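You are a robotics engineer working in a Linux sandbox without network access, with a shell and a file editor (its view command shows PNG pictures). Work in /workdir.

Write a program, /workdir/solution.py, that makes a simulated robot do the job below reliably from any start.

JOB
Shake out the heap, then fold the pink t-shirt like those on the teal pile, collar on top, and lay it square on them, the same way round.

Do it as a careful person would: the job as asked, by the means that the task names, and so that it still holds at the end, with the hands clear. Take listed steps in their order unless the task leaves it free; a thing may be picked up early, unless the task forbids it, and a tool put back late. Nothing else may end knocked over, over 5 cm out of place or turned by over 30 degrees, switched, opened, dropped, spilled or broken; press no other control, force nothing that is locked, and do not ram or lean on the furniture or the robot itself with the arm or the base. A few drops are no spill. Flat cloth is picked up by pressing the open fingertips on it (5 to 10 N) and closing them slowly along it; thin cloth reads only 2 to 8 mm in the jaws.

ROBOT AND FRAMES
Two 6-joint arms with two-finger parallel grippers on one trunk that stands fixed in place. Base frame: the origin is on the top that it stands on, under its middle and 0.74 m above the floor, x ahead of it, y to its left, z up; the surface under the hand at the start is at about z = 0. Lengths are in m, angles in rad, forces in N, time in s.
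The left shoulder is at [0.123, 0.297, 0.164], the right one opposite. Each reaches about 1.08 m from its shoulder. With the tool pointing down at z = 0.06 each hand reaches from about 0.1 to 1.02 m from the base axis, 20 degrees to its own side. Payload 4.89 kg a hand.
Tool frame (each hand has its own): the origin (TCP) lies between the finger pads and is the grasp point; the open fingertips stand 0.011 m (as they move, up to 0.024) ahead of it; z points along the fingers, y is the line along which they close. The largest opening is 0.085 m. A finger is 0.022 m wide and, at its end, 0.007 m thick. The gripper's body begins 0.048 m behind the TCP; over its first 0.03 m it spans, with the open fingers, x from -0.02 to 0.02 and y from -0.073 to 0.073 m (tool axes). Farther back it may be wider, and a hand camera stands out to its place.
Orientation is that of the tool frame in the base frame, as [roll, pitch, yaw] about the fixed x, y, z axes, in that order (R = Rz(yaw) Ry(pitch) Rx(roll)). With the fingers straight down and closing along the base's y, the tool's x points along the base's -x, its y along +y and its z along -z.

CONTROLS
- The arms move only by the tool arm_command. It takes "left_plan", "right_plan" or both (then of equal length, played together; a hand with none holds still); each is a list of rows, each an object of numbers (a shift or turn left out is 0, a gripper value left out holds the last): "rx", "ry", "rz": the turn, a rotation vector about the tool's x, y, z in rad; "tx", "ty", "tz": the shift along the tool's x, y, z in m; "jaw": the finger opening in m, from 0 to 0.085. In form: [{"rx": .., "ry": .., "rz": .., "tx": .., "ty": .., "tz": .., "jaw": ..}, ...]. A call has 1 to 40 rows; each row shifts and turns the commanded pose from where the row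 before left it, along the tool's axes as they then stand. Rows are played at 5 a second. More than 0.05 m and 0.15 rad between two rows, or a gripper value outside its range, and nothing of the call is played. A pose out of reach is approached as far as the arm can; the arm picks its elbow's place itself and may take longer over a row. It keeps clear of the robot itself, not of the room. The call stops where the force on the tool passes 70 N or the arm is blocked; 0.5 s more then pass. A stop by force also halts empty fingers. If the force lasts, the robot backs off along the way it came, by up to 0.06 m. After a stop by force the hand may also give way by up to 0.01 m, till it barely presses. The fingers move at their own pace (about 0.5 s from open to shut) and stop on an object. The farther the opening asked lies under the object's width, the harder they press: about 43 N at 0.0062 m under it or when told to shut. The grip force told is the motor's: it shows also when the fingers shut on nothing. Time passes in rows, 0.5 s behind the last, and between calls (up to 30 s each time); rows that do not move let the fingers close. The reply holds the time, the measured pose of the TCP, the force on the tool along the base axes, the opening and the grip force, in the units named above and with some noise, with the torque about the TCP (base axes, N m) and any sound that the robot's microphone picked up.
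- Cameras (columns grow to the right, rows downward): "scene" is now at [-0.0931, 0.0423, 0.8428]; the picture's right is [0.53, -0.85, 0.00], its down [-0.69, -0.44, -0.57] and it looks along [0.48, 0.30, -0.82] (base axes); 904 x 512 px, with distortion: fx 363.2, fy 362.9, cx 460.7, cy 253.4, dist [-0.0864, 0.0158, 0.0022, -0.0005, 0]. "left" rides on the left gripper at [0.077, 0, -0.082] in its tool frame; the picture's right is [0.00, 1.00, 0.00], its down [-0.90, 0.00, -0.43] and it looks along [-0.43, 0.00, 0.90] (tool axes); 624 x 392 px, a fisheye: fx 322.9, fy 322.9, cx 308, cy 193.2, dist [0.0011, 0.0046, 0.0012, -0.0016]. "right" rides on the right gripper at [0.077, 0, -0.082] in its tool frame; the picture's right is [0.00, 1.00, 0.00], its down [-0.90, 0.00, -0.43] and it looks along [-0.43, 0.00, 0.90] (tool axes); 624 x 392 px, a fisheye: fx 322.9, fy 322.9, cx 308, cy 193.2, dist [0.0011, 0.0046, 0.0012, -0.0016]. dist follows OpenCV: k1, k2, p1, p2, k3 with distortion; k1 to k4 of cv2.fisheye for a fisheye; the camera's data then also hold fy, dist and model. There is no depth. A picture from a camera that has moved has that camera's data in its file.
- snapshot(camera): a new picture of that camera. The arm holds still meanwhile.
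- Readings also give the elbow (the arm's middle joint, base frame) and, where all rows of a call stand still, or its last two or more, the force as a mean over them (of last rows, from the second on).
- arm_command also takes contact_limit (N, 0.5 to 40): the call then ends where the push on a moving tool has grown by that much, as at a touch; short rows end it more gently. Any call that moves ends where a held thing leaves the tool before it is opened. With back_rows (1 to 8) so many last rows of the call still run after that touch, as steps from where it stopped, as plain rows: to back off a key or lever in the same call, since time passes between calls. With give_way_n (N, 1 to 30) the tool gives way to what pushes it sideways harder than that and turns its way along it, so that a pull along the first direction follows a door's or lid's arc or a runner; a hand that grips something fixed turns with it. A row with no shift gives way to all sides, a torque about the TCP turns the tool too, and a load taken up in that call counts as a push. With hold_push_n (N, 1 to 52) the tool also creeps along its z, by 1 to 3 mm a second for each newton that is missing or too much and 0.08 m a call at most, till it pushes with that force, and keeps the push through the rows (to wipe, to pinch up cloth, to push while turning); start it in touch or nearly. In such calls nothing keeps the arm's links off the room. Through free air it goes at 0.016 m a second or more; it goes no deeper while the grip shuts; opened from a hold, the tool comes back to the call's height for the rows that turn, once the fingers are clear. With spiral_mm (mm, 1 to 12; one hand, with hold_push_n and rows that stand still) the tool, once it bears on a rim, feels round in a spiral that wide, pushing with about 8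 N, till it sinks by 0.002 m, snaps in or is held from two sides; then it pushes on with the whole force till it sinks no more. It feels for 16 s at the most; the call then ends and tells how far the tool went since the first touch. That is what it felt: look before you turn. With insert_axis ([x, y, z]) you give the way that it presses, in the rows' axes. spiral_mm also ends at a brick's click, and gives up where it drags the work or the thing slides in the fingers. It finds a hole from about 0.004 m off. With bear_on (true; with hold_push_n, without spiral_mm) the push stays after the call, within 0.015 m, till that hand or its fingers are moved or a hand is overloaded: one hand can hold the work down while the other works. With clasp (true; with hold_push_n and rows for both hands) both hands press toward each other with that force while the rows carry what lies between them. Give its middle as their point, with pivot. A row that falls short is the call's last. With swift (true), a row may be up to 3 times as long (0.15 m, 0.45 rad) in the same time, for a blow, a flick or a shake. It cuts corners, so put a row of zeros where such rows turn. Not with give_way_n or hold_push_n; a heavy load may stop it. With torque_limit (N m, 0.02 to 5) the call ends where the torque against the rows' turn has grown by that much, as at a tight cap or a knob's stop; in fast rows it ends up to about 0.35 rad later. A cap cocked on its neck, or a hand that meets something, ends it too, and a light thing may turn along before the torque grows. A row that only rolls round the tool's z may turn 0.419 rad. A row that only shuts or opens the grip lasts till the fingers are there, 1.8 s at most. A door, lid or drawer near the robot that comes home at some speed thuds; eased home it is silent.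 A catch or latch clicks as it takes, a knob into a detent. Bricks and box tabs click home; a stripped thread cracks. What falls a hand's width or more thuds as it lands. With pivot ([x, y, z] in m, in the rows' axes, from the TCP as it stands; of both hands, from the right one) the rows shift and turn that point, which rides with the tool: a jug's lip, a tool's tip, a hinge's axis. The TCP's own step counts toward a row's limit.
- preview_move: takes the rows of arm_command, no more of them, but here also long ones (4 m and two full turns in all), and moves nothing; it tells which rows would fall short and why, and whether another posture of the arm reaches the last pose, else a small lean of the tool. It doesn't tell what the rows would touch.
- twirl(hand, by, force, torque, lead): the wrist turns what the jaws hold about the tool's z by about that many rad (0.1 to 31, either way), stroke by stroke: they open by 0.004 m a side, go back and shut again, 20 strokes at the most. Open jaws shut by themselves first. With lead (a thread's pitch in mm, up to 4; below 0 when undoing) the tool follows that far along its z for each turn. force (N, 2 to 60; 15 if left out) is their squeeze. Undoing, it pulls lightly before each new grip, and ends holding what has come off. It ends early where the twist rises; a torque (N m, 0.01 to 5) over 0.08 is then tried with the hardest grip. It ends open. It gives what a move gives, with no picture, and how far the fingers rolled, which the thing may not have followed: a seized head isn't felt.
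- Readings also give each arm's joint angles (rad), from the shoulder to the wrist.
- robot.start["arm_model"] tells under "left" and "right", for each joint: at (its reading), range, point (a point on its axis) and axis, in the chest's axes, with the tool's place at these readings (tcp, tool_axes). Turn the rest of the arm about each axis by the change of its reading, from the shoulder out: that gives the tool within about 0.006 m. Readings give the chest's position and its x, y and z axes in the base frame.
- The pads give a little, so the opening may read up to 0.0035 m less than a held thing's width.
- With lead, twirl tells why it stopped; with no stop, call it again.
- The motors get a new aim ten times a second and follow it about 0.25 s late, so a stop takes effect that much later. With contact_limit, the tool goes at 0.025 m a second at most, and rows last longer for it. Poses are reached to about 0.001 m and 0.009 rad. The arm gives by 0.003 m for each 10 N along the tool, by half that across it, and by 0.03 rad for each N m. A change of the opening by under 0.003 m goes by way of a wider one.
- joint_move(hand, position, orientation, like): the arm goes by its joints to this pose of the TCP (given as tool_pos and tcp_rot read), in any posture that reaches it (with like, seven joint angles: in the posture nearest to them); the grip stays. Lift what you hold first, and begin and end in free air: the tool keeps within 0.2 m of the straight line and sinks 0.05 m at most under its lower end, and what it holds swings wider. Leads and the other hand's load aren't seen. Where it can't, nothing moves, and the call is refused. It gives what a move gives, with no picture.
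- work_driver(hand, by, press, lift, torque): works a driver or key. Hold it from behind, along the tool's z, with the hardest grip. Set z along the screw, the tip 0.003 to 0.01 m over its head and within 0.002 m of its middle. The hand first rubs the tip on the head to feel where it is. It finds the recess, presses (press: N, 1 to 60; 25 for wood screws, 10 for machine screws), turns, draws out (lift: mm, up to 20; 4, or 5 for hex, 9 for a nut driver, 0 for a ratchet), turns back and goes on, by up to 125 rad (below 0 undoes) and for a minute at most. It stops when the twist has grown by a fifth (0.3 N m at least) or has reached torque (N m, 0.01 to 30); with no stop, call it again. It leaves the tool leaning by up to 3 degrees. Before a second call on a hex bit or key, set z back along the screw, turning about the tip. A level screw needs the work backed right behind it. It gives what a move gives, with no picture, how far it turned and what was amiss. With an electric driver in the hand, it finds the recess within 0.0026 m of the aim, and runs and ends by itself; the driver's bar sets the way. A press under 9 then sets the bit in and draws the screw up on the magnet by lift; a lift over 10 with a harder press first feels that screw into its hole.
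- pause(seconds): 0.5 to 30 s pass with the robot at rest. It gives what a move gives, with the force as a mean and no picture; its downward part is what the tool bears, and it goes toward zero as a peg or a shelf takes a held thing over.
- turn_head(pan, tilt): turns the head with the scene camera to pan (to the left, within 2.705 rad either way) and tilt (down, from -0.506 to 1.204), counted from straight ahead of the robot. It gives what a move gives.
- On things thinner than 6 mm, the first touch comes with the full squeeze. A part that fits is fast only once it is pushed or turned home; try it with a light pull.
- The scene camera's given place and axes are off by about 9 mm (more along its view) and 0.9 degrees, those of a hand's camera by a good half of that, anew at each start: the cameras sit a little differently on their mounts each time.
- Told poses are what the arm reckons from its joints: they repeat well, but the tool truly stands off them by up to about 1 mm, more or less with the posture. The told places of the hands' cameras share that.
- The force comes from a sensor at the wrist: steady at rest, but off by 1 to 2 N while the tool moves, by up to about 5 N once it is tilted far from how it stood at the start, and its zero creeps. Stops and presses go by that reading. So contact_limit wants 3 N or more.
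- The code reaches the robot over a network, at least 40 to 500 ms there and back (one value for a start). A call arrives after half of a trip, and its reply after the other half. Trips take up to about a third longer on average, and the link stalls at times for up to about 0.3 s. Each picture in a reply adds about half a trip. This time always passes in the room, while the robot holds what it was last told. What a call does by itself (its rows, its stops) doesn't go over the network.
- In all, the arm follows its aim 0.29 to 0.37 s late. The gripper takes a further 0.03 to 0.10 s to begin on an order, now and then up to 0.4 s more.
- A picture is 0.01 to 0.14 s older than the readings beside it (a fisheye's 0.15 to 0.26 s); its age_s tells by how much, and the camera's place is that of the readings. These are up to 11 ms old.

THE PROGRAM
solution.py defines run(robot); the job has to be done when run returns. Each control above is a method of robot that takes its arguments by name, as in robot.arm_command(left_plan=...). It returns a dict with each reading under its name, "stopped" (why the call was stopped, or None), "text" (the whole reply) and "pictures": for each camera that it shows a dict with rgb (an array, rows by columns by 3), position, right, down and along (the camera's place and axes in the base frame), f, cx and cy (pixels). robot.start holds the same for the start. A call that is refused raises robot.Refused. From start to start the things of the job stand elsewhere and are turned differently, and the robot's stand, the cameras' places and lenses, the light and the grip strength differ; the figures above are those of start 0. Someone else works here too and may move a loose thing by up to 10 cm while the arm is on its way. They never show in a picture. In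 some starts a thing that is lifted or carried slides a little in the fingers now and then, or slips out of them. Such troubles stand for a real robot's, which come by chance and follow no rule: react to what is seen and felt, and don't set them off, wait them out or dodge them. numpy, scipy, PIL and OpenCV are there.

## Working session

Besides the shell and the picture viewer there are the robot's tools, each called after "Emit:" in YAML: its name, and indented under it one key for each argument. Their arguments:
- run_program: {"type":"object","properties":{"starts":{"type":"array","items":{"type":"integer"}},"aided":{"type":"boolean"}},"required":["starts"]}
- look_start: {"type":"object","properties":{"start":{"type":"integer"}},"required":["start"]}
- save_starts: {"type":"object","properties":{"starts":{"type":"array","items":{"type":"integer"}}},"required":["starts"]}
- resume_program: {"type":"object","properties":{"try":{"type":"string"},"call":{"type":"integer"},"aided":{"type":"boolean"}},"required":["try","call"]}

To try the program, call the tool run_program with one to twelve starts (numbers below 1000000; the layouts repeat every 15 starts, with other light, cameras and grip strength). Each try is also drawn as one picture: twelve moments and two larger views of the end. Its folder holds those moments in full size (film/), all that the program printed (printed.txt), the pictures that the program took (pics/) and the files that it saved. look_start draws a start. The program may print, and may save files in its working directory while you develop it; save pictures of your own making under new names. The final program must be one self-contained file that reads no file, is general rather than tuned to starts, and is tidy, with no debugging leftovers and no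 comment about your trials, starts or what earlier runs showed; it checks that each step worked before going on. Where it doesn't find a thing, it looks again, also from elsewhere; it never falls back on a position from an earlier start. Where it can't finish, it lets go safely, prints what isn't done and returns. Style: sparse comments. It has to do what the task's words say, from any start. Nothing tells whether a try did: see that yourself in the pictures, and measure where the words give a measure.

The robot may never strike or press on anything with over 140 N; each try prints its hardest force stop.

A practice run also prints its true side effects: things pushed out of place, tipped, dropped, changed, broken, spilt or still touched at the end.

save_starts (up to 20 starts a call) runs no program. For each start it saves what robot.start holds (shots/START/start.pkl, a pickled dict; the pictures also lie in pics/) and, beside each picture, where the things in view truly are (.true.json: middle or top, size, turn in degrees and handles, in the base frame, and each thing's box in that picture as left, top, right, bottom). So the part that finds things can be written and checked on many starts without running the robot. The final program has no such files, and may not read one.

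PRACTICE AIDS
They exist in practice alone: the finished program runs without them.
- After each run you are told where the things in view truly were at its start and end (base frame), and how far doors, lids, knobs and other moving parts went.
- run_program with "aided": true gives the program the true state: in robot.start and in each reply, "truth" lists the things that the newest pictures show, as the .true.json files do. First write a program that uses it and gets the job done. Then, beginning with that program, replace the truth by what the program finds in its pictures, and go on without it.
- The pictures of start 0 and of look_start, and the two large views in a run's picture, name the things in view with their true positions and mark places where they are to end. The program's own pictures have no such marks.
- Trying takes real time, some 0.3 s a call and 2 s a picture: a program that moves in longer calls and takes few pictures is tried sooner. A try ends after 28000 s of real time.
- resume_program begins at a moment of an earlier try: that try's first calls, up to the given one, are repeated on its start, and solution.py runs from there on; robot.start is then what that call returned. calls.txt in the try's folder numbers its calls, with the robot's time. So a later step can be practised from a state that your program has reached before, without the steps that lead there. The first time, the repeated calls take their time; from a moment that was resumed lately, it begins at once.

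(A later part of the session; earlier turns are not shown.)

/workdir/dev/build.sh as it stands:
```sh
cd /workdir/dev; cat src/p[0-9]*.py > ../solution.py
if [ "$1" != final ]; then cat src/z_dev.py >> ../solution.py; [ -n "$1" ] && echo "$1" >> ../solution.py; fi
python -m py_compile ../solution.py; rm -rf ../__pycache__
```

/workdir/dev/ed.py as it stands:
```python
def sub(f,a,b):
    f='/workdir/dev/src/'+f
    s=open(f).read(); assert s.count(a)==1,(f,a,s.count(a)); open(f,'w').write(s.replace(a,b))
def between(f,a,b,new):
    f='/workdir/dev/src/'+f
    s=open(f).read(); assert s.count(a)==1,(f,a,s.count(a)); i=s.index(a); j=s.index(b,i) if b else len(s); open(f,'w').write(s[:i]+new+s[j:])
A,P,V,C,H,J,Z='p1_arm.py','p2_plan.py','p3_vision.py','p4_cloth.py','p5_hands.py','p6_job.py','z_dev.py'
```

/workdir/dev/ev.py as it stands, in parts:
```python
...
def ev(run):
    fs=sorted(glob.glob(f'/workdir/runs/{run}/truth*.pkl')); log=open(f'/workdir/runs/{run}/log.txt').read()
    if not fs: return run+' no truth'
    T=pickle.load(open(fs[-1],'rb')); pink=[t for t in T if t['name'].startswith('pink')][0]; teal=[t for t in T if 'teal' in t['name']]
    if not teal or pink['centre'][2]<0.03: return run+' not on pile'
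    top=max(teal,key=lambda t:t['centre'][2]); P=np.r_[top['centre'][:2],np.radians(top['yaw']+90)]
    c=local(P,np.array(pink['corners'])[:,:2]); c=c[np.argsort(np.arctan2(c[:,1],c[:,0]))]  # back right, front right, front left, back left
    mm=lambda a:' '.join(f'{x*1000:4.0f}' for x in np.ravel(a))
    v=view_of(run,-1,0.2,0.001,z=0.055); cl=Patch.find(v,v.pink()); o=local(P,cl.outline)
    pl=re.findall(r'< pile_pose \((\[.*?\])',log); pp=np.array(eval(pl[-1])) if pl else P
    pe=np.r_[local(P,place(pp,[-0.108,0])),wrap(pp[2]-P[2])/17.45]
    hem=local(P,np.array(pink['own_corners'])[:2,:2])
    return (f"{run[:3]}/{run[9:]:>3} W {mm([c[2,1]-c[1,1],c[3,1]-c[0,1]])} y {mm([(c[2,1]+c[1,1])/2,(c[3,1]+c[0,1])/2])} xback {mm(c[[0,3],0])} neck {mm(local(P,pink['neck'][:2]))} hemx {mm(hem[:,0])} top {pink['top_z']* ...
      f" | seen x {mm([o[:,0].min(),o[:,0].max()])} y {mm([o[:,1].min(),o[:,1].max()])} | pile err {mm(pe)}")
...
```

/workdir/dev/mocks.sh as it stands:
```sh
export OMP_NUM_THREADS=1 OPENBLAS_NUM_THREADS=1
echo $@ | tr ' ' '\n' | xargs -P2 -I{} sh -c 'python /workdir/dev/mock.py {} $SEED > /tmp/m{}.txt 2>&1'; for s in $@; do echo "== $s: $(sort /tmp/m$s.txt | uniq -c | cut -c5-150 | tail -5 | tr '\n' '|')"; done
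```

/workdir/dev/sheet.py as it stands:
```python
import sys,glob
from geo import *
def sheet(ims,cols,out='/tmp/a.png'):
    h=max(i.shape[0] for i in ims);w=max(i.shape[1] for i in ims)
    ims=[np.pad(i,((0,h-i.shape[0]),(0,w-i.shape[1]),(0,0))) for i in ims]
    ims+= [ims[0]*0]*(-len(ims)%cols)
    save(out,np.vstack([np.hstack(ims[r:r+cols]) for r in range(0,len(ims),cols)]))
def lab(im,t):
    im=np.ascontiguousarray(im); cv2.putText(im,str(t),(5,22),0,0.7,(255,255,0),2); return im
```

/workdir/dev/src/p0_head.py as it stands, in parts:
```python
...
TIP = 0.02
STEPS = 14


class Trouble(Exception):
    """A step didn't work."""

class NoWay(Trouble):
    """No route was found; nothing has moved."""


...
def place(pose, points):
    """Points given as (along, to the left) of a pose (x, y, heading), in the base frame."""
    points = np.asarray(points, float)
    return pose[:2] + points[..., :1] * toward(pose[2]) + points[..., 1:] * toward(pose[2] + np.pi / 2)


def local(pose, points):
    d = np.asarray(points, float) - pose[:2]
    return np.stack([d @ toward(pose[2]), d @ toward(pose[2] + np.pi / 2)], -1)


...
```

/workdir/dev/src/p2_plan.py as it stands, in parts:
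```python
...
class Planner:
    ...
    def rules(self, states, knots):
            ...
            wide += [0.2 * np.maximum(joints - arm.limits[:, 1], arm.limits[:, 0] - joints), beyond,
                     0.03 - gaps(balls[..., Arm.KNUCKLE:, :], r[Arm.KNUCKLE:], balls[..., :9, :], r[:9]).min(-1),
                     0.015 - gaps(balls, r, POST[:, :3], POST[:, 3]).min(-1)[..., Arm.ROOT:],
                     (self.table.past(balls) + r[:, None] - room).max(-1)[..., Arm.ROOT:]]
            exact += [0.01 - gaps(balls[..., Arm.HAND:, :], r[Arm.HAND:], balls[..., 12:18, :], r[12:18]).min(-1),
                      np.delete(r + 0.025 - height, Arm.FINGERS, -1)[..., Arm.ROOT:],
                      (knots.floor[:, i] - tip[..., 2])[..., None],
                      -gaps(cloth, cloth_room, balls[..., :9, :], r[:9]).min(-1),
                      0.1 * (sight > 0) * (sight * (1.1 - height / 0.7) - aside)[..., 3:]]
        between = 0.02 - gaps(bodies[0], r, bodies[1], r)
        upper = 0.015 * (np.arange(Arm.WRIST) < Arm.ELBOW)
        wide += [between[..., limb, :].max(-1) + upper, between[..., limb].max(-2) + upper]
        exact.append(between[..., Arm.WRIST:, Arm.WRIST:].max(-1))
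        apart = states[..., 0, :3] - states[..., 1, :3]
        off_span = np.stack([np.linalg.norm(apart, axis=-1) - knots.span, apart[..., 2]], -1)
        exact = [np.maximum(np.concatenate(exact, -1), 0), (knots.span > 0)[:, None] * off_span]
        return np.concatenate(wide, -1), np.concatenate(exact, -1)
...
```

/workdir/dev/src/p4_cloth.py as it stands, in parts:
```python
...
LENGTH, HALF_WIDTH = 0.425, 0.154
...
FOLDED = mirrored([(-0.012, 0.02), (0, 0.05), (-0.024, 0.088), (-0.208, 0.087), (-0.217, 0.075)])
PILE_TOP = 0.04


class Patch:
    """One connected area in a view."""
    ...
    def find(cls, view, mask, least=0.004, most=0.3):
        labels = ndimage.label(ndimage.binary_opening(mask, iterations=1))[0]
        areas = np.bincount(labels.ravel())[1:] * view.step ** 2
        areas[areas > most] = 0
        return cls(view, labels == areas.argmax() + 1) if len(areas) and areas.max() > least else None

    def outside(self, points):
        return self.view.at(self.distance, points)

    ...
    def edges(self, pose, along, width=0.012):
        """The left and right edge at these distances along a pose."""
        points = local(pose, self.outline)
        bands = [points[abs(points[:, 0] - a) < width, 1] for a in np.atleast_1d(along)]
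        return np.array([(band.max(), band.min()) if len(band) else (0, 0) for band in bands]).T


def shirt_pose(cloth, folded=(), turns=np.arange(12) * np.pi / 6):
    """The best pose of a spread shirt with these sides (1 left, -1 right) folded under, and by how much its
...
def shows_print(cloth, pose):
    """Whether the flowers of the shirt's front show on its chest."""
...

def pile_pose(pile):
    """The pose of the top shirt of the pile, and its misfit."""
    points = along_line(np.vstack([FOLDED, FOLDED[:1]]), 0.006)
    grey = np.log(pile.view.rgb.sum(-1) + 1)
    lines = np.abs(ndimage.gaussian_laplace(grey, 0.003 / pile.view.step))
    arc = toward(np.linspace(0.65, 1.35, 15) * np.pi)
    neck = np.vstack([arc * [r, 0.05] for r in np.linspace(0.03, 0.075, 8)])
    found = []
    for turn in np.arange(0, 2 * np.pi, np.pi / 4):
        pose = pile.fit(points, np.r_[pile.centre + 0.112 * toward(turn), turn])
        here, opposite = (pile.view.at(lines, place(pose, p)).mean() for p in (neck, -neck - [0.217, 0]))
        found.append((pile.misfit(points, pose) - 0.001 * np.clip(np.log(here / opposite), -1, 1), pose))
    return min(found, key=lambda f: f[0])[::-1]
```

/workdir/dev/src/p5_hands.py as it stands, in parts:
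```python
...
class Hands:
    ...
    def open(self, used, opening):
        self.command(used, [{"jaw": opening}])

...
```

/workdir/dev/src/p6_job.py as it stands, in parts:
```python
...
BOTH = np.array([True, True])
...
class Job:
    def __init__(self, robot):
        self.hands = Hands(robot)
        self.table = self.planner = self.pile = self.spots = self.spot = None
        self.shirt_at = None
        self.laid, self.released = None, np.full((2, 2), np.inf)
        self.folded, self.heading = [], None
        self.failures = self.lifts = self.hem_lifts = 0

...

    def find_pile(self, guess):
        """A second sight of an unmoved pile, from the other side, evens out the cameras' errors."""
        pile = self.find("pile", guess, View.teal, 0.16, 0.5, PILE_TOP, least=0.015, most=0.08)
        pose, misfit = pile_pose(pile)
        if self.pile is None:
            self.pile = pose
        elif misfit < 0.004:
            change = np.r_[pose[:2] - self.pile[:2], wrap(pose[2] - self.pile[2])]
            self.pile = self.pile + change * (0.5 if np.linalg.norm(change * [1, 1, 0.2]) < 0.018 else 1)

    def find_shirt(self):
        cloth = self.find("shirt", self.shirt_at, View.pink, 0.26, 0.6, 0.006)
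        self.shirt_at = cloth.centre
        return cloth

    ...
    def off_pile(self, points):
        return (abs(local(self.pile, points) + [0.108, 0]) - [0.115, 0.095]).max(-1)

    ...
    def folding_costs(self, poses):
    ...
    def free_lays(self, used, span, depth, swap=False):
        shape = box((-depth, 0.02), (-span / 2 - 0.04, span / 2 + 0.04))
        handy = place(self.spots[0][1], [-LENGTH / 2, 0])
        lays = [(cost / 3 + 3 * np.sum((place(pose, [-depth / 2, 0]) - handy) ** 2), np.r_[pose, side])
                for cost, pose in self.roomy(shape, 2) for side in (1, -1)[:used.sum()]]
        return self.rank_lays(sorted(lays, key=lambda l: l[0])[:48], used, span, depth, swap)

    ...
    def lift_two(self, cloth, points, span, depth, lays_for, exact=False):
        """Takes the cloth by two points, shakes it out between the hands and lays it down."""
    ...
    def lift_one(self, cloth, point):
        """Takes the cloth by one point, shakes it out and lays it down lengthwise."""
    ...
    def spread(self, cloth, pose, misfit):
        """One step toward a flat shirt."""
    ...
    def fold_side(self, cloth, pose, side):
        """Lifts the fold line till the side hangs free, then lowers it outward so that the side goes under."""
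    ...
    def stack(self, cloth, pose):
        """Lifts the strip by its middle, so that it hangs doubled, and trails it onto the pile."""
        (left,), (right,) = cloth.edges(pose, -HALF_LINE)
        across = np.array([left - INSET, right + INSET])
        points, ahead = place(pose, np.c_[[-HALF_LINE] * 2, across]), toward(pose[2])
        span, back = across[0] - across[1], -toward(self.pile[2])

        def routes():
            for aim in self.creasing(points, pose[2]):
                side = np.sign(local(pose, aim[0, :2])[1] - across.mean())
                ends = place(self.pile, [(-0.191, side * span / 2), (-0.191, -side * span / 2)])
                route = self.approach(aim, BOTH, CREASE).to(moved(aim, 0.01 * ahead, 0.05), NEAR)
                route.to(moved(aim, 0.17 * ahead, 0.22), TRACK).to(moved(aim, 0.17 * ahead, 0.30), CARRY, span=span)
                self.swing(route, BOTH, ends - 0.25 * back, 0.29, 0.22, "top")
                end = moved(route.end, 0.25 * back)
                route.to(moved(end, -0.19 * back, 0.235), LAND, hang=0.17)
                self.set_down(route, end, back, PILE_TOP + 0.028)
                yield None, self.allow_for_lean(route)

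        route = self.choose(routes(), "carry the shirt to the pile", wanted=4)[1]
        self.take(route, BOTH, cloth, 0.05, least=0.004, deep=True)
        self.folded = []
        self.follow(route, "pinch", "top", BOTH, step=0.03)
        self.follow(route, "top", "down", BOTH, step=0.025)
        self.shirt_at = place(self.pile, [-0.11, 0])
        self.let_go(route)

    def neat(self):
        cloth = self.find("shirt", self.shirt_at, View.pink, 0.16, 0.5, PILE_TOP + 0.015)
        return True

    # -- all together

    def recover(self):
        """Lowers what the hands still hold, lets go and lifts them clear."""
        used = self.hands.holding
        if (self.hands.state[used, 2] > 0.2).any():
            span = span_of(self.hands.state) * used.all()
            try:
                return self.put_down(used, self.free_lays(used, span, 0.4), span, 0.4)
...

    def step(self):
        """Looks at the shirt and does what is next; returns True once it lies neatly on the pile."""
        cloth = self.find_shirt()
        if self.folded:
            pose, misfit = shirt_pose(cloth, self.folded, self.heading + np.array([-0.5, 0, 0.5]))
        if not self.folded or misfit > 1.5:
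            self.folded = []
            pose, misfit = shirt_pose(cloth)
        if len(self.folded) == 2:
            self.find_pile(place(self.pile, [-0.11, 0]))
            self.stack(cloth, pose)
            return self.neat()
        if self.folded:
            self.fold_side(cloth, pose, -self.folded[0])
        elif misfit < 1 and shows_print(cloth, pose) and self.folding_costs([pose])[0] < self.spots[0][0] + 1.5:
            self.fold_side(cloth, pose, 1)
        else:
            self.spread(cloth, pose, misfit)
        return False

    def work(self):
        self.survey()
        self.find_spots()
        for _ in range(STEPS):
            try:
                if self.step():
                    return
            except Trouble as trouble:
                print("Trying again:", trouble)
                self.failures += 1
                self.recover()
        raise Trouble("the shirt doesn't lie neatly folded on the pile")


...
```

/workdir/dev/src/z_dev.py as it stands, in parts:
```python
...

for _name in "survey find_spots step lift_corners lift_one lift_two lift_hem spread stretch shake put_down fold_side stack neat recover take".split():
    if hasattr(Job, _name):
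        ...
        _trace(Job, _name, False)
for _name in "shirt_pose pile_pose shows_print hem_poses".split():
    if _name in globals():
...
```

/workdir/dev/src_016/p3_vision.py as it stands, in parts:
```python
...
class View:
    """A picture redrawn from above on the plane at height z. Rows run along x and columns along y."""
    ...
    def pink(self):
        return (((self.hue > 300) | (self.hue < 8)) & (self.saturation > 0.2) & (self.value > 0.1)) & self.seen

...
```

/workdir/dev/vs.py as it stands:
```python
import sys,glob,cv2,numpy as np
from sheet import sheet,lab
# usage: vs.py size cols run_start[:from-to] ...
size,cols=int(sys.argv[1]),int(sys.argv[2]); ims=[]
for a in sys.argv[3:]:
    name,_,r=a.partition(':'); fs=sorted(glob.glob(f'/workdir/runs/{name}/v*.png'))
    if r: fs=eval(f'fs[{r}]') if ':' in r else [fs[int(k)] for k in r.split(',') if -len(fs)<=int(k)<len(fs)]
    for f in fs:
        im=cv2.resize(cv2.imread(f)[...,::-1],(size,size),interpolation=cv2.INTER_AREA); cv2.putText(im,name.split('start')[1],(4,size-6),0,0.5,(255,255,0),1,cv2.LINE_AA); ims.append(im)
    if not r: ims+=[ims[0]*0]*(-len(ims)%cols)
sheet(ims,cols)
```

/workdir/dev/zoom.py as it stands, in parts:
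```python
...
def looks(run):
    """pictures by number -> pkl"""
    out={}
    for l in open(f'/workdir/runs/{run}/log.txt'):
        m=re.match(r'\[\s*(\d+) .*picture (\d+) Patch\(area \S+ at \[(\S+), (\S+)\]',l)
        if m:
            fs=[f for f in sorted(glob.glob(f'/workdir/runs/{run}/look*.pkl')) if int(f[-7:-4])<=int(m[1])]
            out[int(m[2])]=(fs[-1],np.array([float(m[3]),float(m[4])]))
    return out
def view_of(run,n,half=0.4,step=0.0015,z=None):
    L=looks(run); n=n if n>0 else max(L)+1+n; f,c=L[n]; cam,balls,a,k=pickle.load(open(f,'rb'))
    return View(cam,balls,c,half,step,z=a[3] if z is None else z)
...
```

```bash
cd /workdir/dev; python - <<'E'
from ed import *
sub(P,"0.1 * (sight > 0) * (sight * (1.1 - height / 0.7) - aside)[..., 3:]]","(0.1 * (sight > 0) * (sight * (1.1 - height / 0.7) - aside))[..., 3:]]")
between(J,'    def find_pile(','    def find_shirt','''    def find_pile(self, guess):
        pose, misfit = pile_pose(self.find("pile", guess, View.teal, 0.16, 0.5, PILE_TOP, least=0.015, most=0.08))
        if self.pile is None or misfit < 0.004:
            self.pile = pose

''')
between(J,'    def neat(self','    # -- all together','''    def unstack(self, cloth):
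        """Takes the shirt off the pile again by its shoulders."""
        pose = np.r_[cloth.centre, self.pile[2]]
        lays = self.free_lays(BOTH, 0.12, LENGTH)
        try:
            self.lift_two(cloth, place(pose, [(0.065, 0.06), (0.065, -0.06)]), 0.12, LENGTH, lambda order: lays, exact=True)
        except NoWay:
            self.lift_one(cloth, place(pose, (0.05, 0)))

''')
sub(C,'''def pile_pose(''','''def untidiness(cloth, pile):
    """By how much the worst measure of the shirt on the pile misses, in units of what is allowed."""
    points = local(pile, cloth.outline)
    bounds = np.array([points.min(0), points.max(0)])
    sides = np.abs(cloth.edges(pile, np.linspace(bounds[0, 0] + 0.02, bounds[1, 0] - 0.04, 12), 0.008))
    corners = [(along, across) for along in (bounds[0, 0], bounds[1, 0] - 0.02) for across in bounds[:, 1]]
    return max(abs(bounds - PILE_BOUNDS).max() / 0.022, abs(np.diff(bounds - PILE_BOUNDS, axis=0)).max() / 0.024,
               (sides.max(1) - np.median(sides, 1)).max() / 0.016, cloth.outside(place(pile, corners)).max() / 0.035,
               2.0 * (not shows_print(cloth, pile)))


def pile_pose(''')
sub(C,"PILE_TOP = 0.04\n","PILE_BOUNDS = np.array([(-0.221, -0.093), (0.004, 0.093)])\nPILE_TOP = 0.04\n")
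between(J,'    def step(self','    def work(','''    def step(self):
        """Looks at the shirt and does what is next; returns True once it lies neatly on the pile."""
        if self.stacked:
            cloth = self.find("shirt", self.shirt_at, View.pink, 0.16, 0.5, PILE_TOP + 0.015)
            if untidiness(cloth, self.pile) < 1:
                return True
            if self.stacked == STACKINGS:
                raise Unfinished("the shirt lies on the pile, but not neatly")
        cloth = self.find_shirt()
        if self.folded:
            pose, misfit = shirt_pose(cloth, self.folded, self.heading + np.array([-0.5, 0, 0.5]))
        if not self.folded or misfit > 1.5:
            self.folded = []
            pose, misfit = shirt_pose(cloth)
        if len(self.folded) == 2:
            self.find_pile(place(self.pile, [-0.11, 0]))
            self.stack(cloth, pose)
        elif self.folded:
            self.fold_side(cloth, pose, -self.folded[0])
        elif misfit < 1 and shows_print(cloth, pose) and self.folding_costs([pose])[0] < self.spots[0][0] + 1.5:
            self.fold_side(cloth, pose, 1)
        else:
            self.spread(cloth, pose, misfit)
        return False

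''')
sub(J,'''        if self.stacked:
            cloth = self.find("shirt", self.shirt_at, View.pink, 0.16, 0.5, PILE_TOP + 0.015)
            if untidiness(cloth, self.pile) < 1:
                return True
            if self.stacked == STACKINGS:
                raise Unfinished("the shirt lies on the pile, but not neatly")
        cloth''','''        if self.off_pile(self.shirt_at) < -0.04:
            cloth = self.find("shirt", self.shirt_at, View.pink, 0.16, 0.5, PILE_TOP + 0.015)
            self.shirt_at = cloth.centre
            if untidiness(cloth, self.pile) < 1:
                return True
            if self.stackings == STACKINGS:
                raise Unfinished("the shirt lies on the pile, but not neatly")
            if self.off_pile(cloth.centre) < -0.04:
                return self.unstack(cloth)
        cloth''')
sub(J,"        if self.off_pile(self.shirt_at) < -0.04:","        if self.stackings and self.off_pile(self.shirt_at) < -0.04:")
sub(J,'''        self.shirt_at = place(self.pile, [-0.11, 0])
''','''        self.shirt_at, self.stackings = place(self.pile, [-0.11, 0]), self.stackings + 1
''')
sub(J,"self.failures = self.lifts = self.hem_lifts = 0","self.failures = self.lifts = self.hem_lifts = self.stackings = 0")
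sub(J,'''        raise Trouble("the shirt doesn't lie neatly folded on the pile")''','''        raise Unfinished("the shirt doesn't lie neatly folded on the pile")''')
sub(J,'''    except Trouble as trouble:
        print("Not done:"''','''    except (Trouble, Unfinished) as trouble:
        print("Not done:"''')
sub('p0_head.py','STEPS = 14\n','STEPS, STACKINGS = 40, 3\n')
sub('p0_head.py','class NoWay','''class Unfinished(Exception):
    """Trying on is of no use."""


class NoWay''')
sub(Z,"stack neat recover","stack unstack recover")
sub(Z,"shirt_pose pile_pose shows_print","shirt_pose pile_pose untidiness shows_print")
E
cat > /tmp/t.py <<'E'
import sys; sys.path.insert(0,'/workdir/dev')
from zoom import *
for run in [f'019_start{s}' for s in (2,4,5,6,9,11)]+[f'016_start{s}' for s in (0,1,8,12)]:
    p=np.array(eval(re.findall(r'< pile_pose \((\[.*?\])',open(f'/workdir/runs/{run}/log.txt').read())[-1]))
    v=view_of(run,-1,0.3); c=Patch.find(v,v.pink()); pts=local(p,c.outline); b=np.array([pts.min(0),pts.max(0)])
    print(run,round(untidiness(c,p),2),np.round((b-PILE_BOUNDS).ravel()*1000),np.round(np.diff(b,axis=0)*1000),shows_print(c,p))
E
python /tmp/t.py; STEPS=8 sh mocks.sh 5 7 12 11 0 1 2 3 4 8 10 14
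```

```text
019_start2 0.96 [-12. -21.  -4.   2.] [[233. 209.]] True
019_start4 0.49 [ -2. -11.  -2.  -3.] [[226. 193.]] True
019_start5 0.85 [-12.  -6.  -1.  15.] [[237. 206.]] True
019_start6 1.52 [  4. -28.  -7.   8.] [[215. 223.]] True
019_start9 1.06 [-10. -23. -11. -10.] [[224. 200.]] True
019_start11 0.65 [-3. -2. -1.  6.] [[227. 195.]] True
016_start0 1.45 [ 0. -9.  9. 26.] [[233. 221.]] True
016_start1 1.89 [ 10. -21.  11.  25.] [[226. 231.]] True
016_start8 1.1 [-7. -6. 10. 20.] [[242. 212.]] True
016_start12 1.66 [ 11. -13.  21.  27.] [[235. 226.]] True
== 5:   1 5 cpu 12 clock 136|  1 The shirt lies folded on the pile.|
== 7:   1 7 cpu 20 clock 134|  1 The shirt lies folded on the pile.|
== 12:   1 12 cpu 38 clock 140|  1 The shirt lies folded on the pile.|  1 Trying again: the arms have no way to carry the shirt to the pile|
== 11:   1 11 cpu 16 clock 127|  1 The shirt lies folded on the pile.|
== 0:   1 0 cpu 14 clock 126|  1 The shirt lies folded on the pile.|
== 1:   1 1 cpu 13 clock 131|  1 The shirt lies folded on the pile.|
== 2:   1 2 cpu 17 clock 131|  1 The shirt lies folded on the pile.|
== 3:   1 3 cpu 16 clock 127|  1 The shirt lies folded on the pile.|
== 4:   1 4 cpu 17 clock 132|  1 The shirt lies folded on the pile.|
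== 8:   1 8 cpu 21 clock 131|  1 The shirt lies folded on the pile.|
== 10:   1 10 cpu 25 clock 131|  1 The shirt lies folded on the pile.|
== 14:   1 14 cpu 16 clock 129|  1 The shirt lies folded on the pile.|
```

```bash
cd /workdir/dev; sh build.sh "STEPS = 13"
```

```text
(no output)
```

Emit:
run_program:
  starts: [0,1,3,7,8,10,12,13,14,9]
  aided: true

```text
start 0: the program ran to its end; ended at 178 s after 113 calls; force stops 3, the hardest at 102 N; side effects: none; picture: runs/020_start0/film.png
truly, at the start (base frame, m): pink t-shirt middle [0.362, 0.413, 0.032], its own corners (two of the hem, then the upper outer ends) [[0.281, 0.382, 0.002], [0.353, 0.416, 0.002], [0.429, 0.326, 0.001], [0.291, 0.474, 0.001]], the middle of its top edge [0.455, 0.404, 0.002], 20% lying open; stick pin leaflet middle [0.574, 0.815, 0.353], turned -90.0 degrees
truly, at the end (base frame, m): pink t-shirt middle [0.118, -0.177, 0.059], its own corners (two of the hem, then the upper outer ends) [[0.2, -0.172, 0.058], [0.165, -0.238, 0.062], [0.152, -0.153, 0.071], [0.131, -0.215, 0.058]], the middle of its top edge [0.23, -0.193, 0.048], 26% lying open; folded teal t-shirt middle [0.129, -0.175, 0.031], turned -100.0 degrees; folded teal t-shirt middle [0.139, -0.178, 0.01], turned -102.0 degrees
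The shirt lies folded on the pile.

start 1: the program ran to its end; ended at 455 s after 242 calls; force stops 0; side effects: none; picture: runs/020_start1/film.png
truly, at the start (base frame, m): pink t-shirt middle [0.323, 0.31, 0.032], its own corners (two of the hem, then the upper outer ends) [[0.238, 0.319, 0.002], [0.317, 0.316, 0.001], [0.342, 0.201, 0.001], [0.29, 0.397, 0.001]], the middle of its top edge [0.402, 0.258, 0.002], 21% lying open; stick pin leaflet middle [0.574, 0.815, 0.353], turned -90.0 degrees; charm display leaflet middle [0.574, 0.815, 0.053], turned -90.0 degrees
truly, at the end (base frame, m): pink t-shirt middle [0.38, 0.073, 0.007], its own corners (two of the hem, then the upper outer ends) [[0.126, 0.146, 0.002], [0.237, -0.124, 0.006], [0.558, -0.049, 0.005], [0.443, 0.275, 0.02]], the middle of its top edge [0.551, 0.118, 0.002], 82% lying open; folded teal t-shirt middle [0.104, -0.208, 0.031], turned -110.0 degrees; folded teal t-shirt middle [0.113, -0.205, 0.01], turned -112.0 degrees
Trying again: a move ended early: out of reach
Not done: the shirt doesn't lie neatly folded on the pile

start 3: the program ran to its end; ended at 461 s after 232 calls; force stops 0; side effects: none; picture: runs/020_start3/film.png
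truly, at the start (base frame, m): pink t-shirt middle [0.377, 0.464, 0.032], its own corners (two of the hem, then the upper outer ends) [[0.291, 0.455, 0.002], [0.37, 0.468, 0.002], [0.418, 0.361, 0.001], [0.326, 0.541, 0.001]], the middle of its top edge [0.465, 0.429, 0.002], 20% lying open; stick pin leaflet middle [0.573, 0.865, 0.353], turned -90.0 degrees; charm display leaflet middle [0.573, 0.865, 0.053], turned -90.0 degrees
truly, at the end (base frame, m): pink t-shirt middle [0.334, 0.158, 0.01], its own corners (two of the hem, then the upper outer ends) [[0.351, 0.32, 0.002], [0.164, 0.248, 0.012], [0.192, -0.002, 0.013], [0.429, 0.088, 0.001]], the middle of its top edge [0.439, 0.01, 0.002], 62% lying open
Trying again: the cloth slipped out of the fingers
Not done: the shirt doesn't lie neatly folded on the pile

start 7: the program ran to its end; ended at 189 s after 101 calls; force stops 0; side effects: none; picture: runs/020_start7/film.png
truly, at the start (base frame, m): pink t-shirt middle [0.505, -0.511, 0.032], its own corners (two of the hem, then the upper outer ends) [[0.572, -0.456, 0.002], [0.514, -0.51, 0.002], [0.415, -0.447, 0.001], [0.59, -0.548, 0.001]], the middle of its top edge [0.413, -0.529, 0.002], 21% lying open; folded teal t-shirt middle [0.337, -0.007, 0.031], turned 131.0 degrees; folded teal t-shirt middle [0.329, -0.013, 0.01], turned 128.0 degrees
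truly, at the end (base frame, m): pink t-shirt middle [0.341, -0.003, 0.058], its own corners (two of the hem, then the upper outer ends) [[0.291, -0.08, 0.054], [0.25, -0.015, 0.058], [0.306, -0.058, 0.076], [0.321, -0.064, 0.059]], the middle of its top edge [0.268, -0.07, 0.046], 26% lying open; folded teal t-shirt middle [0.337, -0.007, 0.031], turned 131.0 degrees; folded teal t-shirt middle [0.329, -0.013, 0.01], turned 128.0 degrees
The shirt lies folded on the pile.

start 8: the program ran to its end; ended at 210 s after 110 calls; force stops 0; side effects: none; picture: runs/020_start8/film.png
truly, at the start (base frame, m): pink t-shirt middle [0.309, 0.282, 0.032], its own corners (two of the hem, then the upper outer ends) [[0.223, 0.278, 0.002], [0.302, 0.287, 0.001], [0.344, 0.178, 0.001], [0.262, 0.363, 0.001]], the middle of its top edge [0.394, 0.243, 0.002], 21% lying open; stick pin leaflet middle [0.524, 0.765, 0.353], turned -90.0 degrees; charm display leaflet middle [0.524, 0.765, 0.053], turned -90.0 degrees
truly, at the end (base frame, m): pink t-shirt middle [0.017, -0.187, 0.055], its own corners (two of the hem, then the upper outer ends) [[0.107, -0.154, 0.048], [0.093, -0.242, 0.052], [0.062, -0.169, 0.053], [0.067, -0.231, 0.05]], the middle of its top edge [0.13, -0.196, 0.043], 28% lying open; folded teal t-shirt middle [0.022, -0.189, 0.031], turned -89.0 degrees
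The shirt lies folded on the pile.

start 10: the program ran to its end; ended at 176 s after 97 calls; force stops 0; side effects: none; picture: runs/020_start10/film.png
truly, at the start (base frame, m): pink t-shirt middle [0.313, 0.381, 0.032], its own corners (two of the hem, then the upper outer ends) [[0.226, 0.382, 0.002], [0.305, 0.387, 0.001], [0.341, 0.275, 0.001], [0.27, 0.464, 0.001]], the middle of its top edge [0.396, 0.337, 0.002], 20% lying open; stick pin leaflet middle [0.524, 0.765, 0.353], turned -90.0 degrees; charm display leaflet middle [0.524, 0.765, 0.053], turned -90.0 degrees
truly, at the end (base frame, m): pink t-shirt middle [0.019, -0.188, 0.056], its own corners (two of the hem, then the upper outer ends) [[0.112, -0.189, 0.048], [0.089, -0.25, 0.052], [0.046, -0.192, 0.056], [0.048, -0.245, 0.052]], the middle of its top edge [0.123, -0.219, 0.043], 26% lying open; folded teal t-shirt middle [0.037, -0.174, 0.031], turned -102.0 degrees; folded teal t-shirt middle [0.046, -0.176, 0.01], turned -104.0 degrees
The shirt lies folded on the pile.

start 12: the program ran to its end; ended at 175 s after 95 calls; force stops 0; side effects: none; picture: runs/020_start12/film.png
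truly, at the start (base frame, m): pink t-shirt middle [0.459, -0.504, 0.032], its own corners (two of the hem, then the upper outer ends) [[0.526, -0.45, 0.002], [0.468, -0.504, 0.002], [0.369, -0.441, 0.001], [0.544, -0.541, 0.001]], the middle of its top edge [0.367, -0.523, 0.002], 20% lying open; folded teal t-shirt middle [0.274, 0.032, 0.031], turned 148.0 degrees; folded teal t-shirt middle [0.275, 0.016, 0.01], turned 145.0 degrees
truly, at the end (base frame, m): pink t-shirt middle [0.294, 0.038, 0.059], its own corners (two of the hem, then the upper outer ends) [[0.253, -0.058, 0.053], [0.21, 0.003, 0.065], [0.248, 0.013, 0.073], [0.241, 0.022, 0.056]], the middle of its top edge [0.241, -0.049, 0.055], 25% lying open; folded teal t-shirt middle [0.274, 0.032, 0.031], turned 148.0 degrees; folded teal t-shirt middle [0.275, 0.016, 0.01], turned 145.0 degrees
The shirt lies folded on the pile.

start 13: the program ran to its end; ended at 455 s after 271 calls; force stops 0; side effects: none; picture: runs/020_start13/film.png
truly, at the start (base frame, m): pink t-shirt middle [0.291, 0.413, 0.032], its own corners (two of the hem, then the upper outer ends) [[0.205, 0.41, 0.002], [0.284, 0.418, 0.002], [0.326, 0.309, 0.001], [0.244, 0.494, 0.001]], the middle of its top edge [0.376, 0.374, 0.002], 21% lying open; stick pin leaflet middle [0.574, 0.815, 0.353], turned -90.0 degrees; charm display leaflet middle [0.574, 0.815, 0.053], turned -90.0 degrees
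truly, at the end (base frame, m): pink t-shirt middle [0.488, 0.043, 0.005], its own corners (two of the hem, then the upper outer ends) [[0.318, 0.198, 0.008], [0.296, -0.104, 0.002], [0.623, -0.148, 0.016], [0.6, 0.283, 0.009]], the middle of its top edge [0.664, 0.036, 0.002], 86% lying open
Not done: the shirt doesn't lie neatly folded on the pile

start 14: the program ran to its end; ended at 480 s after 251 calls; force stops 0; side effects: none; picture: runs/020_start14/film.png
truly, at the start (base frame, m): pink t-shirt middle [0.519, -0.528, 0.032], its own corners (two of the hem, then the upper outer ends) [[0.583, -0.471, 0.002], [0.527, -0.527, 0.002], [0.426, -0.468, 0.001], [0.606, -0.562, 0.001]], the middle of its top edge [0.427, -0.551, 0.002], 21% lying open; stick pin leaflet middle [0.666, -0.982, 0.353], turned 135.0 degrees; folded teal t-shirt middle [0.267, 0.057, 0.031], turned 121.0 degrees; folded teal t-shirt middle [0.259, 0.051, 0.01], turned 119.0 degrees
truly, at the end (base frame, m): pink t-shirt middle [0.471, -0.286, 0.009], its own corners (two of the hem, then the upper outer ends) [[0.613, -0.423, 0.01], [0.334, -0.436, 0.022], [0.301, -0.179, 0.014], [0.63, -0.141, 0.015]], the middle of its top edge [0.453, -0.111, 0.002], 71% lying open
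Not done: the shirt doesn't lie neatly folded on the pile

start 9: the program ran to its end; ended at 396 s after 244 calls; force stops 0; side effects: none; picture: runs/020_start9/film.png
truly, at the start (base frame, m): pink t-shirt middle [0.351, 0.427, 0.032], its own corners (two of the hem, then the upper outer ends) [[0.266, 0.442, 0.002], [0.345, 0.433, 0.002], [0.362, 0.317, 0.001], [0.323, 0.516, 0.001]], the middle of its top edge [0.426, 0.37, 0.002], 21% lying open; stick pin leaflet middle [0.524, 0.865, 0.353], turned -90.0 degrees; charm display leaflet middle [0.524, 0.865, 0.053], turned -90.0 degrees
truly, at the end (base frame, m): pink t-shirt middle [0.385, 0.178, 0.01], its own corners (two of the hem, then the upper outer ends) [[0.201, 0.049, 0.005], [0.256, -0.002, 0.002], [0.458, 0.267, 0.02], [0.477, 0.209, 0.007]], the middle of its top edge [0.513, 0.311, 0.003], 51% lying open; folded teal t-shirt middle [0.096, -0.197, 0.031], turned -81.0 degrees; folded teal t-shirt middle [0.108, -0.185, 0.01], turned -83.0 degrees
Trying again: the arms have no way to carry the shirt to the pile
Trying again: the arms have no way to carry the shirt to the pile
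Trying again: the arms have no way to carry the shirt to the pile
Not done: the shirt doesn't lie neatly folded on the pile
```

```bash
cd /workdir/dev; cat > sm.py <<'E'
import sys,glob,re,os
def sm(run):
    out=[]
    for l in open(f'/workdir/runs/{run}/log.txt'):
        if m:=re.search(r'picture (\d+)',l): out.append(f'#{m[1]}')
        elif m:=re.search(r'< shirt_pose .*\], ([\d.]+)\)',l): out.append(f'm{float(m[1]):.1f}')
        elif m:=re.search(r'< untidiness ([\d.]+)',l): out.append(f'U{float(m[1]):.2f}')
        elif m:=re.search(r'> (lift_hem|lift_corners|lift_one|fold_side|stack|unstack|recover)',l): out.append(m[1].replace('lift_','').replace('fold_','').upper())
        elif m:=re.search(r'hold_push.*gap \[([\d.]+), ([\d.]+)\]',l): out.append(f'({m[1]},{m[2]})')
        elif m:=re.search(r'< stretch ([\d.]+)',l): out.append(f's{float(m[1]):.2f}')
        elif m:=re.search(r'! step (\w+)\(.(.*).\)',l): out.append(f'!{m[2][-22:]}!')
        elif 'no way' in l and '!' not in l: out.append('noway')
        elif 'Traceback' in l: out.append('CRASH')
        if (m:=re.search(r'cmd \d+ (\{.*\}) stop (?!None)(.{30})',l)) and 'contact_limit: 3' not in m[1]: out.append(f'STOP[{l[1:4]} {m[2]}]')
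    return run[:4]+run[9:]+': '+' '.join(out)
for a in sys.argv[1:]:
    for d in sorted(glob.glob(f'/workdir/runs/{a}'+('' if '_' in a else '*'))): print(sm(os.path.basename(d)))
E
python sm.py 020; python ev.py 020 | grep -v "not on"; grep -B3 -A1 -E "stop [^N]" ../runs/020_start0/log.txt | grep -v contact_limit | cut -c1-260
```

```text
020_0: #1 #2 m11.6 CORNERS (2.0,3.2) s0.43 #3 m2.5 HEM (2.9,3.5) s0.27 #4 m0.6 SIDE (5.5,4.3) #5 m0.7 SIDE (4.9,5.2) #6 m0.5 #7 STACK (7.2,6.4) STOP[102 stopped in row 4 (left hand): ] STOP[104 stopped in row 3 (left hand): ] STOP[106 stopped in row 3 (left hand): ] #8 U0.61
020_1: #1 #2 m11.7 CORNERS (4.0,2.0) s0.40 #3 m2.4 HEM (1.7,2.0) s0.31 #4 m1.2 HEM (3.3,3.3) s0.29 #5 m0.5 SIDE (6.9,7.3) #6 m0.7 SIDE (6.9,5.9) #7 m0.6 #8 STACK (7.6,7.9) #9 U1.12 UNSTACK (3.3,2.3) !ed early: out of reach! RECOVER #10 m5.6 CORNERS (2.3,2.0) s0.48 #11 m4.2 CORNERS (2.6,5.0) s0.40 #12 m3.3 CORNERS (5.9,3.6) s0.43 #13 m2.6 HEM (3.3,3.3) s0.28 #14 m1.6 CORNERS (5.9,7.3) s0.36 #15 m1.7 HEM (2.6,3.3) s0.28
020_10: #1 #2 m12.2 CORNERS (4.7,2.5) s0.40 #3 m2.6 HEM (3.6,3.2) s0.27 #4 m0.7 SIDE (5.5,6.5) #5 m0.8 SIDE (6.1,6.5) #6 m0.7 #7 STACK (8.0,7.6) #8 U0.73
020_12: #1 #2 m11.4 CORNERS (1.7,2.8) s0.42 #3 m2.4 HEM (2.0,3.6) s0.28 #4 m0.8 SIDE (4.5,4.5) #5 m0.9 SIDE (4.5,4.8) #6 m0.6 #7 STACK (7.6,8.4) #8 U0.94
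020_13: #1 #2 m11.7 CORNERS (2.2,1.9) s0.41 #3 m3.0 HEM (3.0,1.9) s0.27 #4 m1.4 CORNERS (3.0,4.1) s0.43 #5 m2.3 HEM (3.3,2.2) s0.29 #6 m1.2 CORNERS (3.7,3.7) s0.41 #7 m2.2 HEM (3.3,3.0) s0.28 #8 m1.4 CORNERS (3.0,3.3) s0.42 #9 m2.2 HEM (3.0,2.2) s0.28 #10 m1.6 CORNERS (2.2,3.3) s0.40 #11 m2.4 HEM (3.3,4.1) s0.28 #12 m1.4 CORNERS (3.0,3.7) s0.39 #13 m2.3 HEM (2.2,3.3) s0.28 #14 m1.2 CORNERS (3.3,3.7) s0.44
020_14: #1 #2 m11.7 CORNERS (2.3,3.9) s0.42 #3 m2.5 HEM (3.2,4.8) s0.27 #4 m0.6 SIDE (4.4,5.3) #5 m0.9 SIDE (5.3,4.8) #6 m0.6 #7 STACK (6.4,8.0) #8 U1.04 UNSTACK (6.9,3.7) s0.12 #9 m6.1 CORNERS (0.0,6.9) (0.0,6.9) (1.6,6.9) s0.47 #10 m3.0 CORNERS (2.3,3.2) s0.45 #11 m2.5 HEM (2.3,2.3) s0.29 #12 m1.6 CORNERS (3.7,3.9) s0.37 #13 m2.6 HEM (1.6,3.7) s0.28 #14 m1.3 CORNERS (3.9,4.8) s0.39 #15 m2.5 HEM (2.3,2.8) s0.28
020_3: #1 #2 m12.2 CORNERS (2.8,3.9) s0.41 #3 m2.7 HEM (4.5,4.8) s0.27 #4 m1.5 CORNERS (4.5,3.9) s0.28 #5 m0.9 SIDE (5.3,5.9) #6 m0.6 SIDE (6.4,5.9) #7 m0.6 #8 STACK (6.4,8.1) #9 U1.08 UNSTACK (6.7,6.7) s0.11 #10 m5.5 CORNERS (2.0,6.7) !ped out of the fingers! RECOVER #11 m6.0 CORNERS (4.5,3.1) s0.41 #12 m2.7 CORNERS (4.8,5.6) s0.48 #13 m3.4 CORNERS (2.0,5.9) s0.45 #14 m2.3 HEM (3.1,3.9) s0.28 #15 m1.0 SIDE (7.6,6.4)
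020_7: #1 #2 m11.7 CORNERS (2.3,3.2) s0.41 #3 m2.2 HEM (2.9,6.0) s0.27 #4 m0.6 SIDE (6.0,4.8) #5 m0.7 SIDE (5.6,4.4) #6 m0.4 #7 STACK (7.5,7.2) #8 U0.64
020_8: #1 #2 m11.9 CORNERS (4.9,4.9) s0.43 #3 m2.5 HEM (4.9,2.3) s0.28 #4 m0.6 SIDE (5.2,3.6) #5 m0.7 SIDE (4.9,5.2) #6 m0.5 #7 STACK (8.8,8.5) STOP[101 stopped in row 40 (left hand):] #8 U0.90
020_9: #1 #2 m11.7 CORNERS (4.0,2.0) s0.40 #3 m2.5 HEM (2.3,3.2) s0.28 #4 m1.1 CORNERS (4.0,4.0) s0.33 #5 m2.7 HEM (3.2,2.3) s0.28 #6 m1.6 CORNERS (3.2,4.3) s0.38 #7 m1.3 HEM (2.3,4.0) s0.27 #8 m1.7 CORNERS (4.3,5.6) s0.40 #9 m1.5 HEM (3.2,2.9) s0.27 #10 m0.4 SIDE (4.3,4.3) #11 m0.6 SIDE (4.0,4.3) #12 m0.6 #13 STACK noway ! the shirt to the pile! RECOVER #14 m0.6 #15 STACK noway ! the shirt to the pile! RECOVER #16 m0.6 #17 STACK noway ! the shirt to the pile! RECOVER
020/  0 W  173  144 y   -9   -2 xback -105 -109 neck  103   -0 hemx   69   46 top 85 | seen x -116  109 y -101   87 | pile err    1   -3    0
020/ 10 W  172  158 y  -15  -18 xback -112 -110 neck   93  -26 hemx   76   67 top 80 | seen x -118  107 y -114   69 | pile err    1   -9    1
020/ 12 W  191  153 y    3   16 xback -116 -100 neck   86   15 hemx   87   59 top 85 | seen x -113  107 y  -85  118 | pile err   -4   11    0
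020/  7 W  188  169 y   -7   -0 xback -108  -97 neck   93    2 hemx   83   71 top 85 | seen x -108  108 y -103   95 | pile err   -2   -4   -0
020/  8 W  193  157 y   -9    6 xback -107 -105 neck  108   -9 hemx   86   70 top 78 | seen x -112  120 y  -97  107 | pile err    6   -4    0
[ 24   31.9]           cmd 8 {hold_push_n: 7} stop None gap [2.0, 3.2] F [1.0, -1.0, 7.0] [0.0, 1.0, 8.0] at [[0.28, 0.48, 0.01, 0.76, -0.15, -0.0], [0.43, 0.33, 0.01, 0.78, 0.02, 0.01]]
[ 25   37.4]         cmd 23 {} stop None gap [2.0, 2.9] F [-0.0, 0.0, 0.0] [0.0, 0.0, -0.0] at [[0.14, 0.15, 0.42, 0.43, -0.04, 0.14], [0.22, -0.04, 0.42, 0.43, 0.01, -0.0]]
[ 25   37.4]         > stretch 0.5000
[ 27   44.2]           cmd 1 {} stop None gap [2.0, 2.9] F [-1.0, -2.0, 0.0] [-0.0, 1.0, -0.0] at [[0.09, 0.25, 0.42, 0.42, -0.05, 0.22], [0.26, -0.14, 0.42, 0.43, 0.01, -0.0]]
--
[ 42   68.8]           cmd 8 {hold_push_n: 7} stop None gap [2.9, 3.5] F [-0.0, 0.0, 6.0] [-1.0, 1.0, 7.0] at [[0.24, 0.28, 0.01, 0.34, -0.15, -0.0], [0.34, 0.02, 0.01, 0.36, 0.0, 0.01]]
[ 43   73.2]         cmd 18 {} stop None gap [2.9, 3.5] F [-0.0, 0.0, -0.0] [0.0, 0.0, -1.0] at [[0.59, 0.24, 0.46, 0.04, 0.01, 0.01], [0.59, -0.03, 0.46, 0.05, 0.06, 0.03]]
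[ 43   73.2]         > stretch 0.3080
[ 45   76.0]           cmd 1 {} stop None gap [2.9, 3.5] F [0.0, -1.0, -0.0] [0.0, 1.0, -0.0] at [[0.59, 0.24, 0.46, 0.04, 0.01, 0.01], [0.59, -0.03, 0.46, 0.05, 0.07, 0.03]]
--
[ 98  165.1]   preview says short left hand would fall short: row 3 (row 3: the arm would meet the other arm; short by 0.01 m and 0.035 rad; no clear posture reaches the last pose from here; it does with the tool turned by [-0.262, 0.052, -0.052] rad about the
[100  165.1]   preview says short left hand would fall short: row 20 (row 20: the arm would meet the other arm; short by 0.005 m and 0.017 rad; no clear posture reaches the last pose from here; it does with the tool turned by [-0.262, 0.052, -0.052] rad about 
[101  165.1]   chose look from above (1, Route(1 cost 0.036 strain 0.0015)) failed 0 cpu 0.9
[102  168.8]   cmd 8 {} stop stopped in row 4 (left hand): the force on the tool passed its limit at 96 N (the readings are from after the stop) (hand on the other arm); the commanded pose is now the measured one gap [21.5, 85.3] F [0.0, 0.0, -1.0] [-0.0, 0.0,
[103  168.8]   chose look from above (1, Route(1 cost 0.032 strain 0.0000)) failed 0 cpu 0.1
[104  170.6]   cmd 8 {} stop stopped in row 3 (left hand): the force on the tool passed its limit at 102 N (the readings are from after the stop) (hand on the other arm); the commanded pose is now the measured one gap [21.5, 85.3] F [1.0, 0.0, -1.0] [-1.0, 1.0
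[105  170.6]   chose look from above (1, Route(1 cost 0.038 strain 0.0000)) failed 0 cpu 0.1
[106  172.2]   cmd 12 {} stop stopped in row 3 (left hand): the force on the tool passed its limit at 96 N (the readings are from after the stop) (hand on the other arm); the commanded pose is now the measured one gap [21.5, 85.3] F [0.0, 0.0, -1.0] [-2.0, 1.0
[108  172.2]   preview says short left hand would fall short: row 2 (row 2: the arm would meet the other arm; short by 0.007 m and 0.017 rad; no clear posture reaches the last pose from here; it does with the tool turned by [-0.052, 0.506, 0.122] rad about the
```

```bash
cd /workdir/dev; python vs.py 320 6 020_start13:2:8 020_start9:2:8 020_start1:2,3,4 020_start3:2,3,4 020_start14:9:15; grep -A1 -E "stop stopped in row 40" ../runs/020_start8/log.txt | cut -c1-420
```

```text
[101  199.5]   cmd 40 {} stop stopped in row 40 (left hand): the arm was blocked (arm near the other arm); the commanded pose is now the measured one gap [85.1, 22.0] F [-0.0, 0.0, -0.0] [-0.0, -1.0, -1.0] at [[0.01, -0.17, 0.38, -2.49, -0.24, -0.03], [-0.05, -0.26, 0.27, 0.82, 0.2, -0.24]]
[102  199.5]   chose look from above (0, Route(1 cost 0.036 strain 0.0000)) failed 0 cpu 0.1
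```

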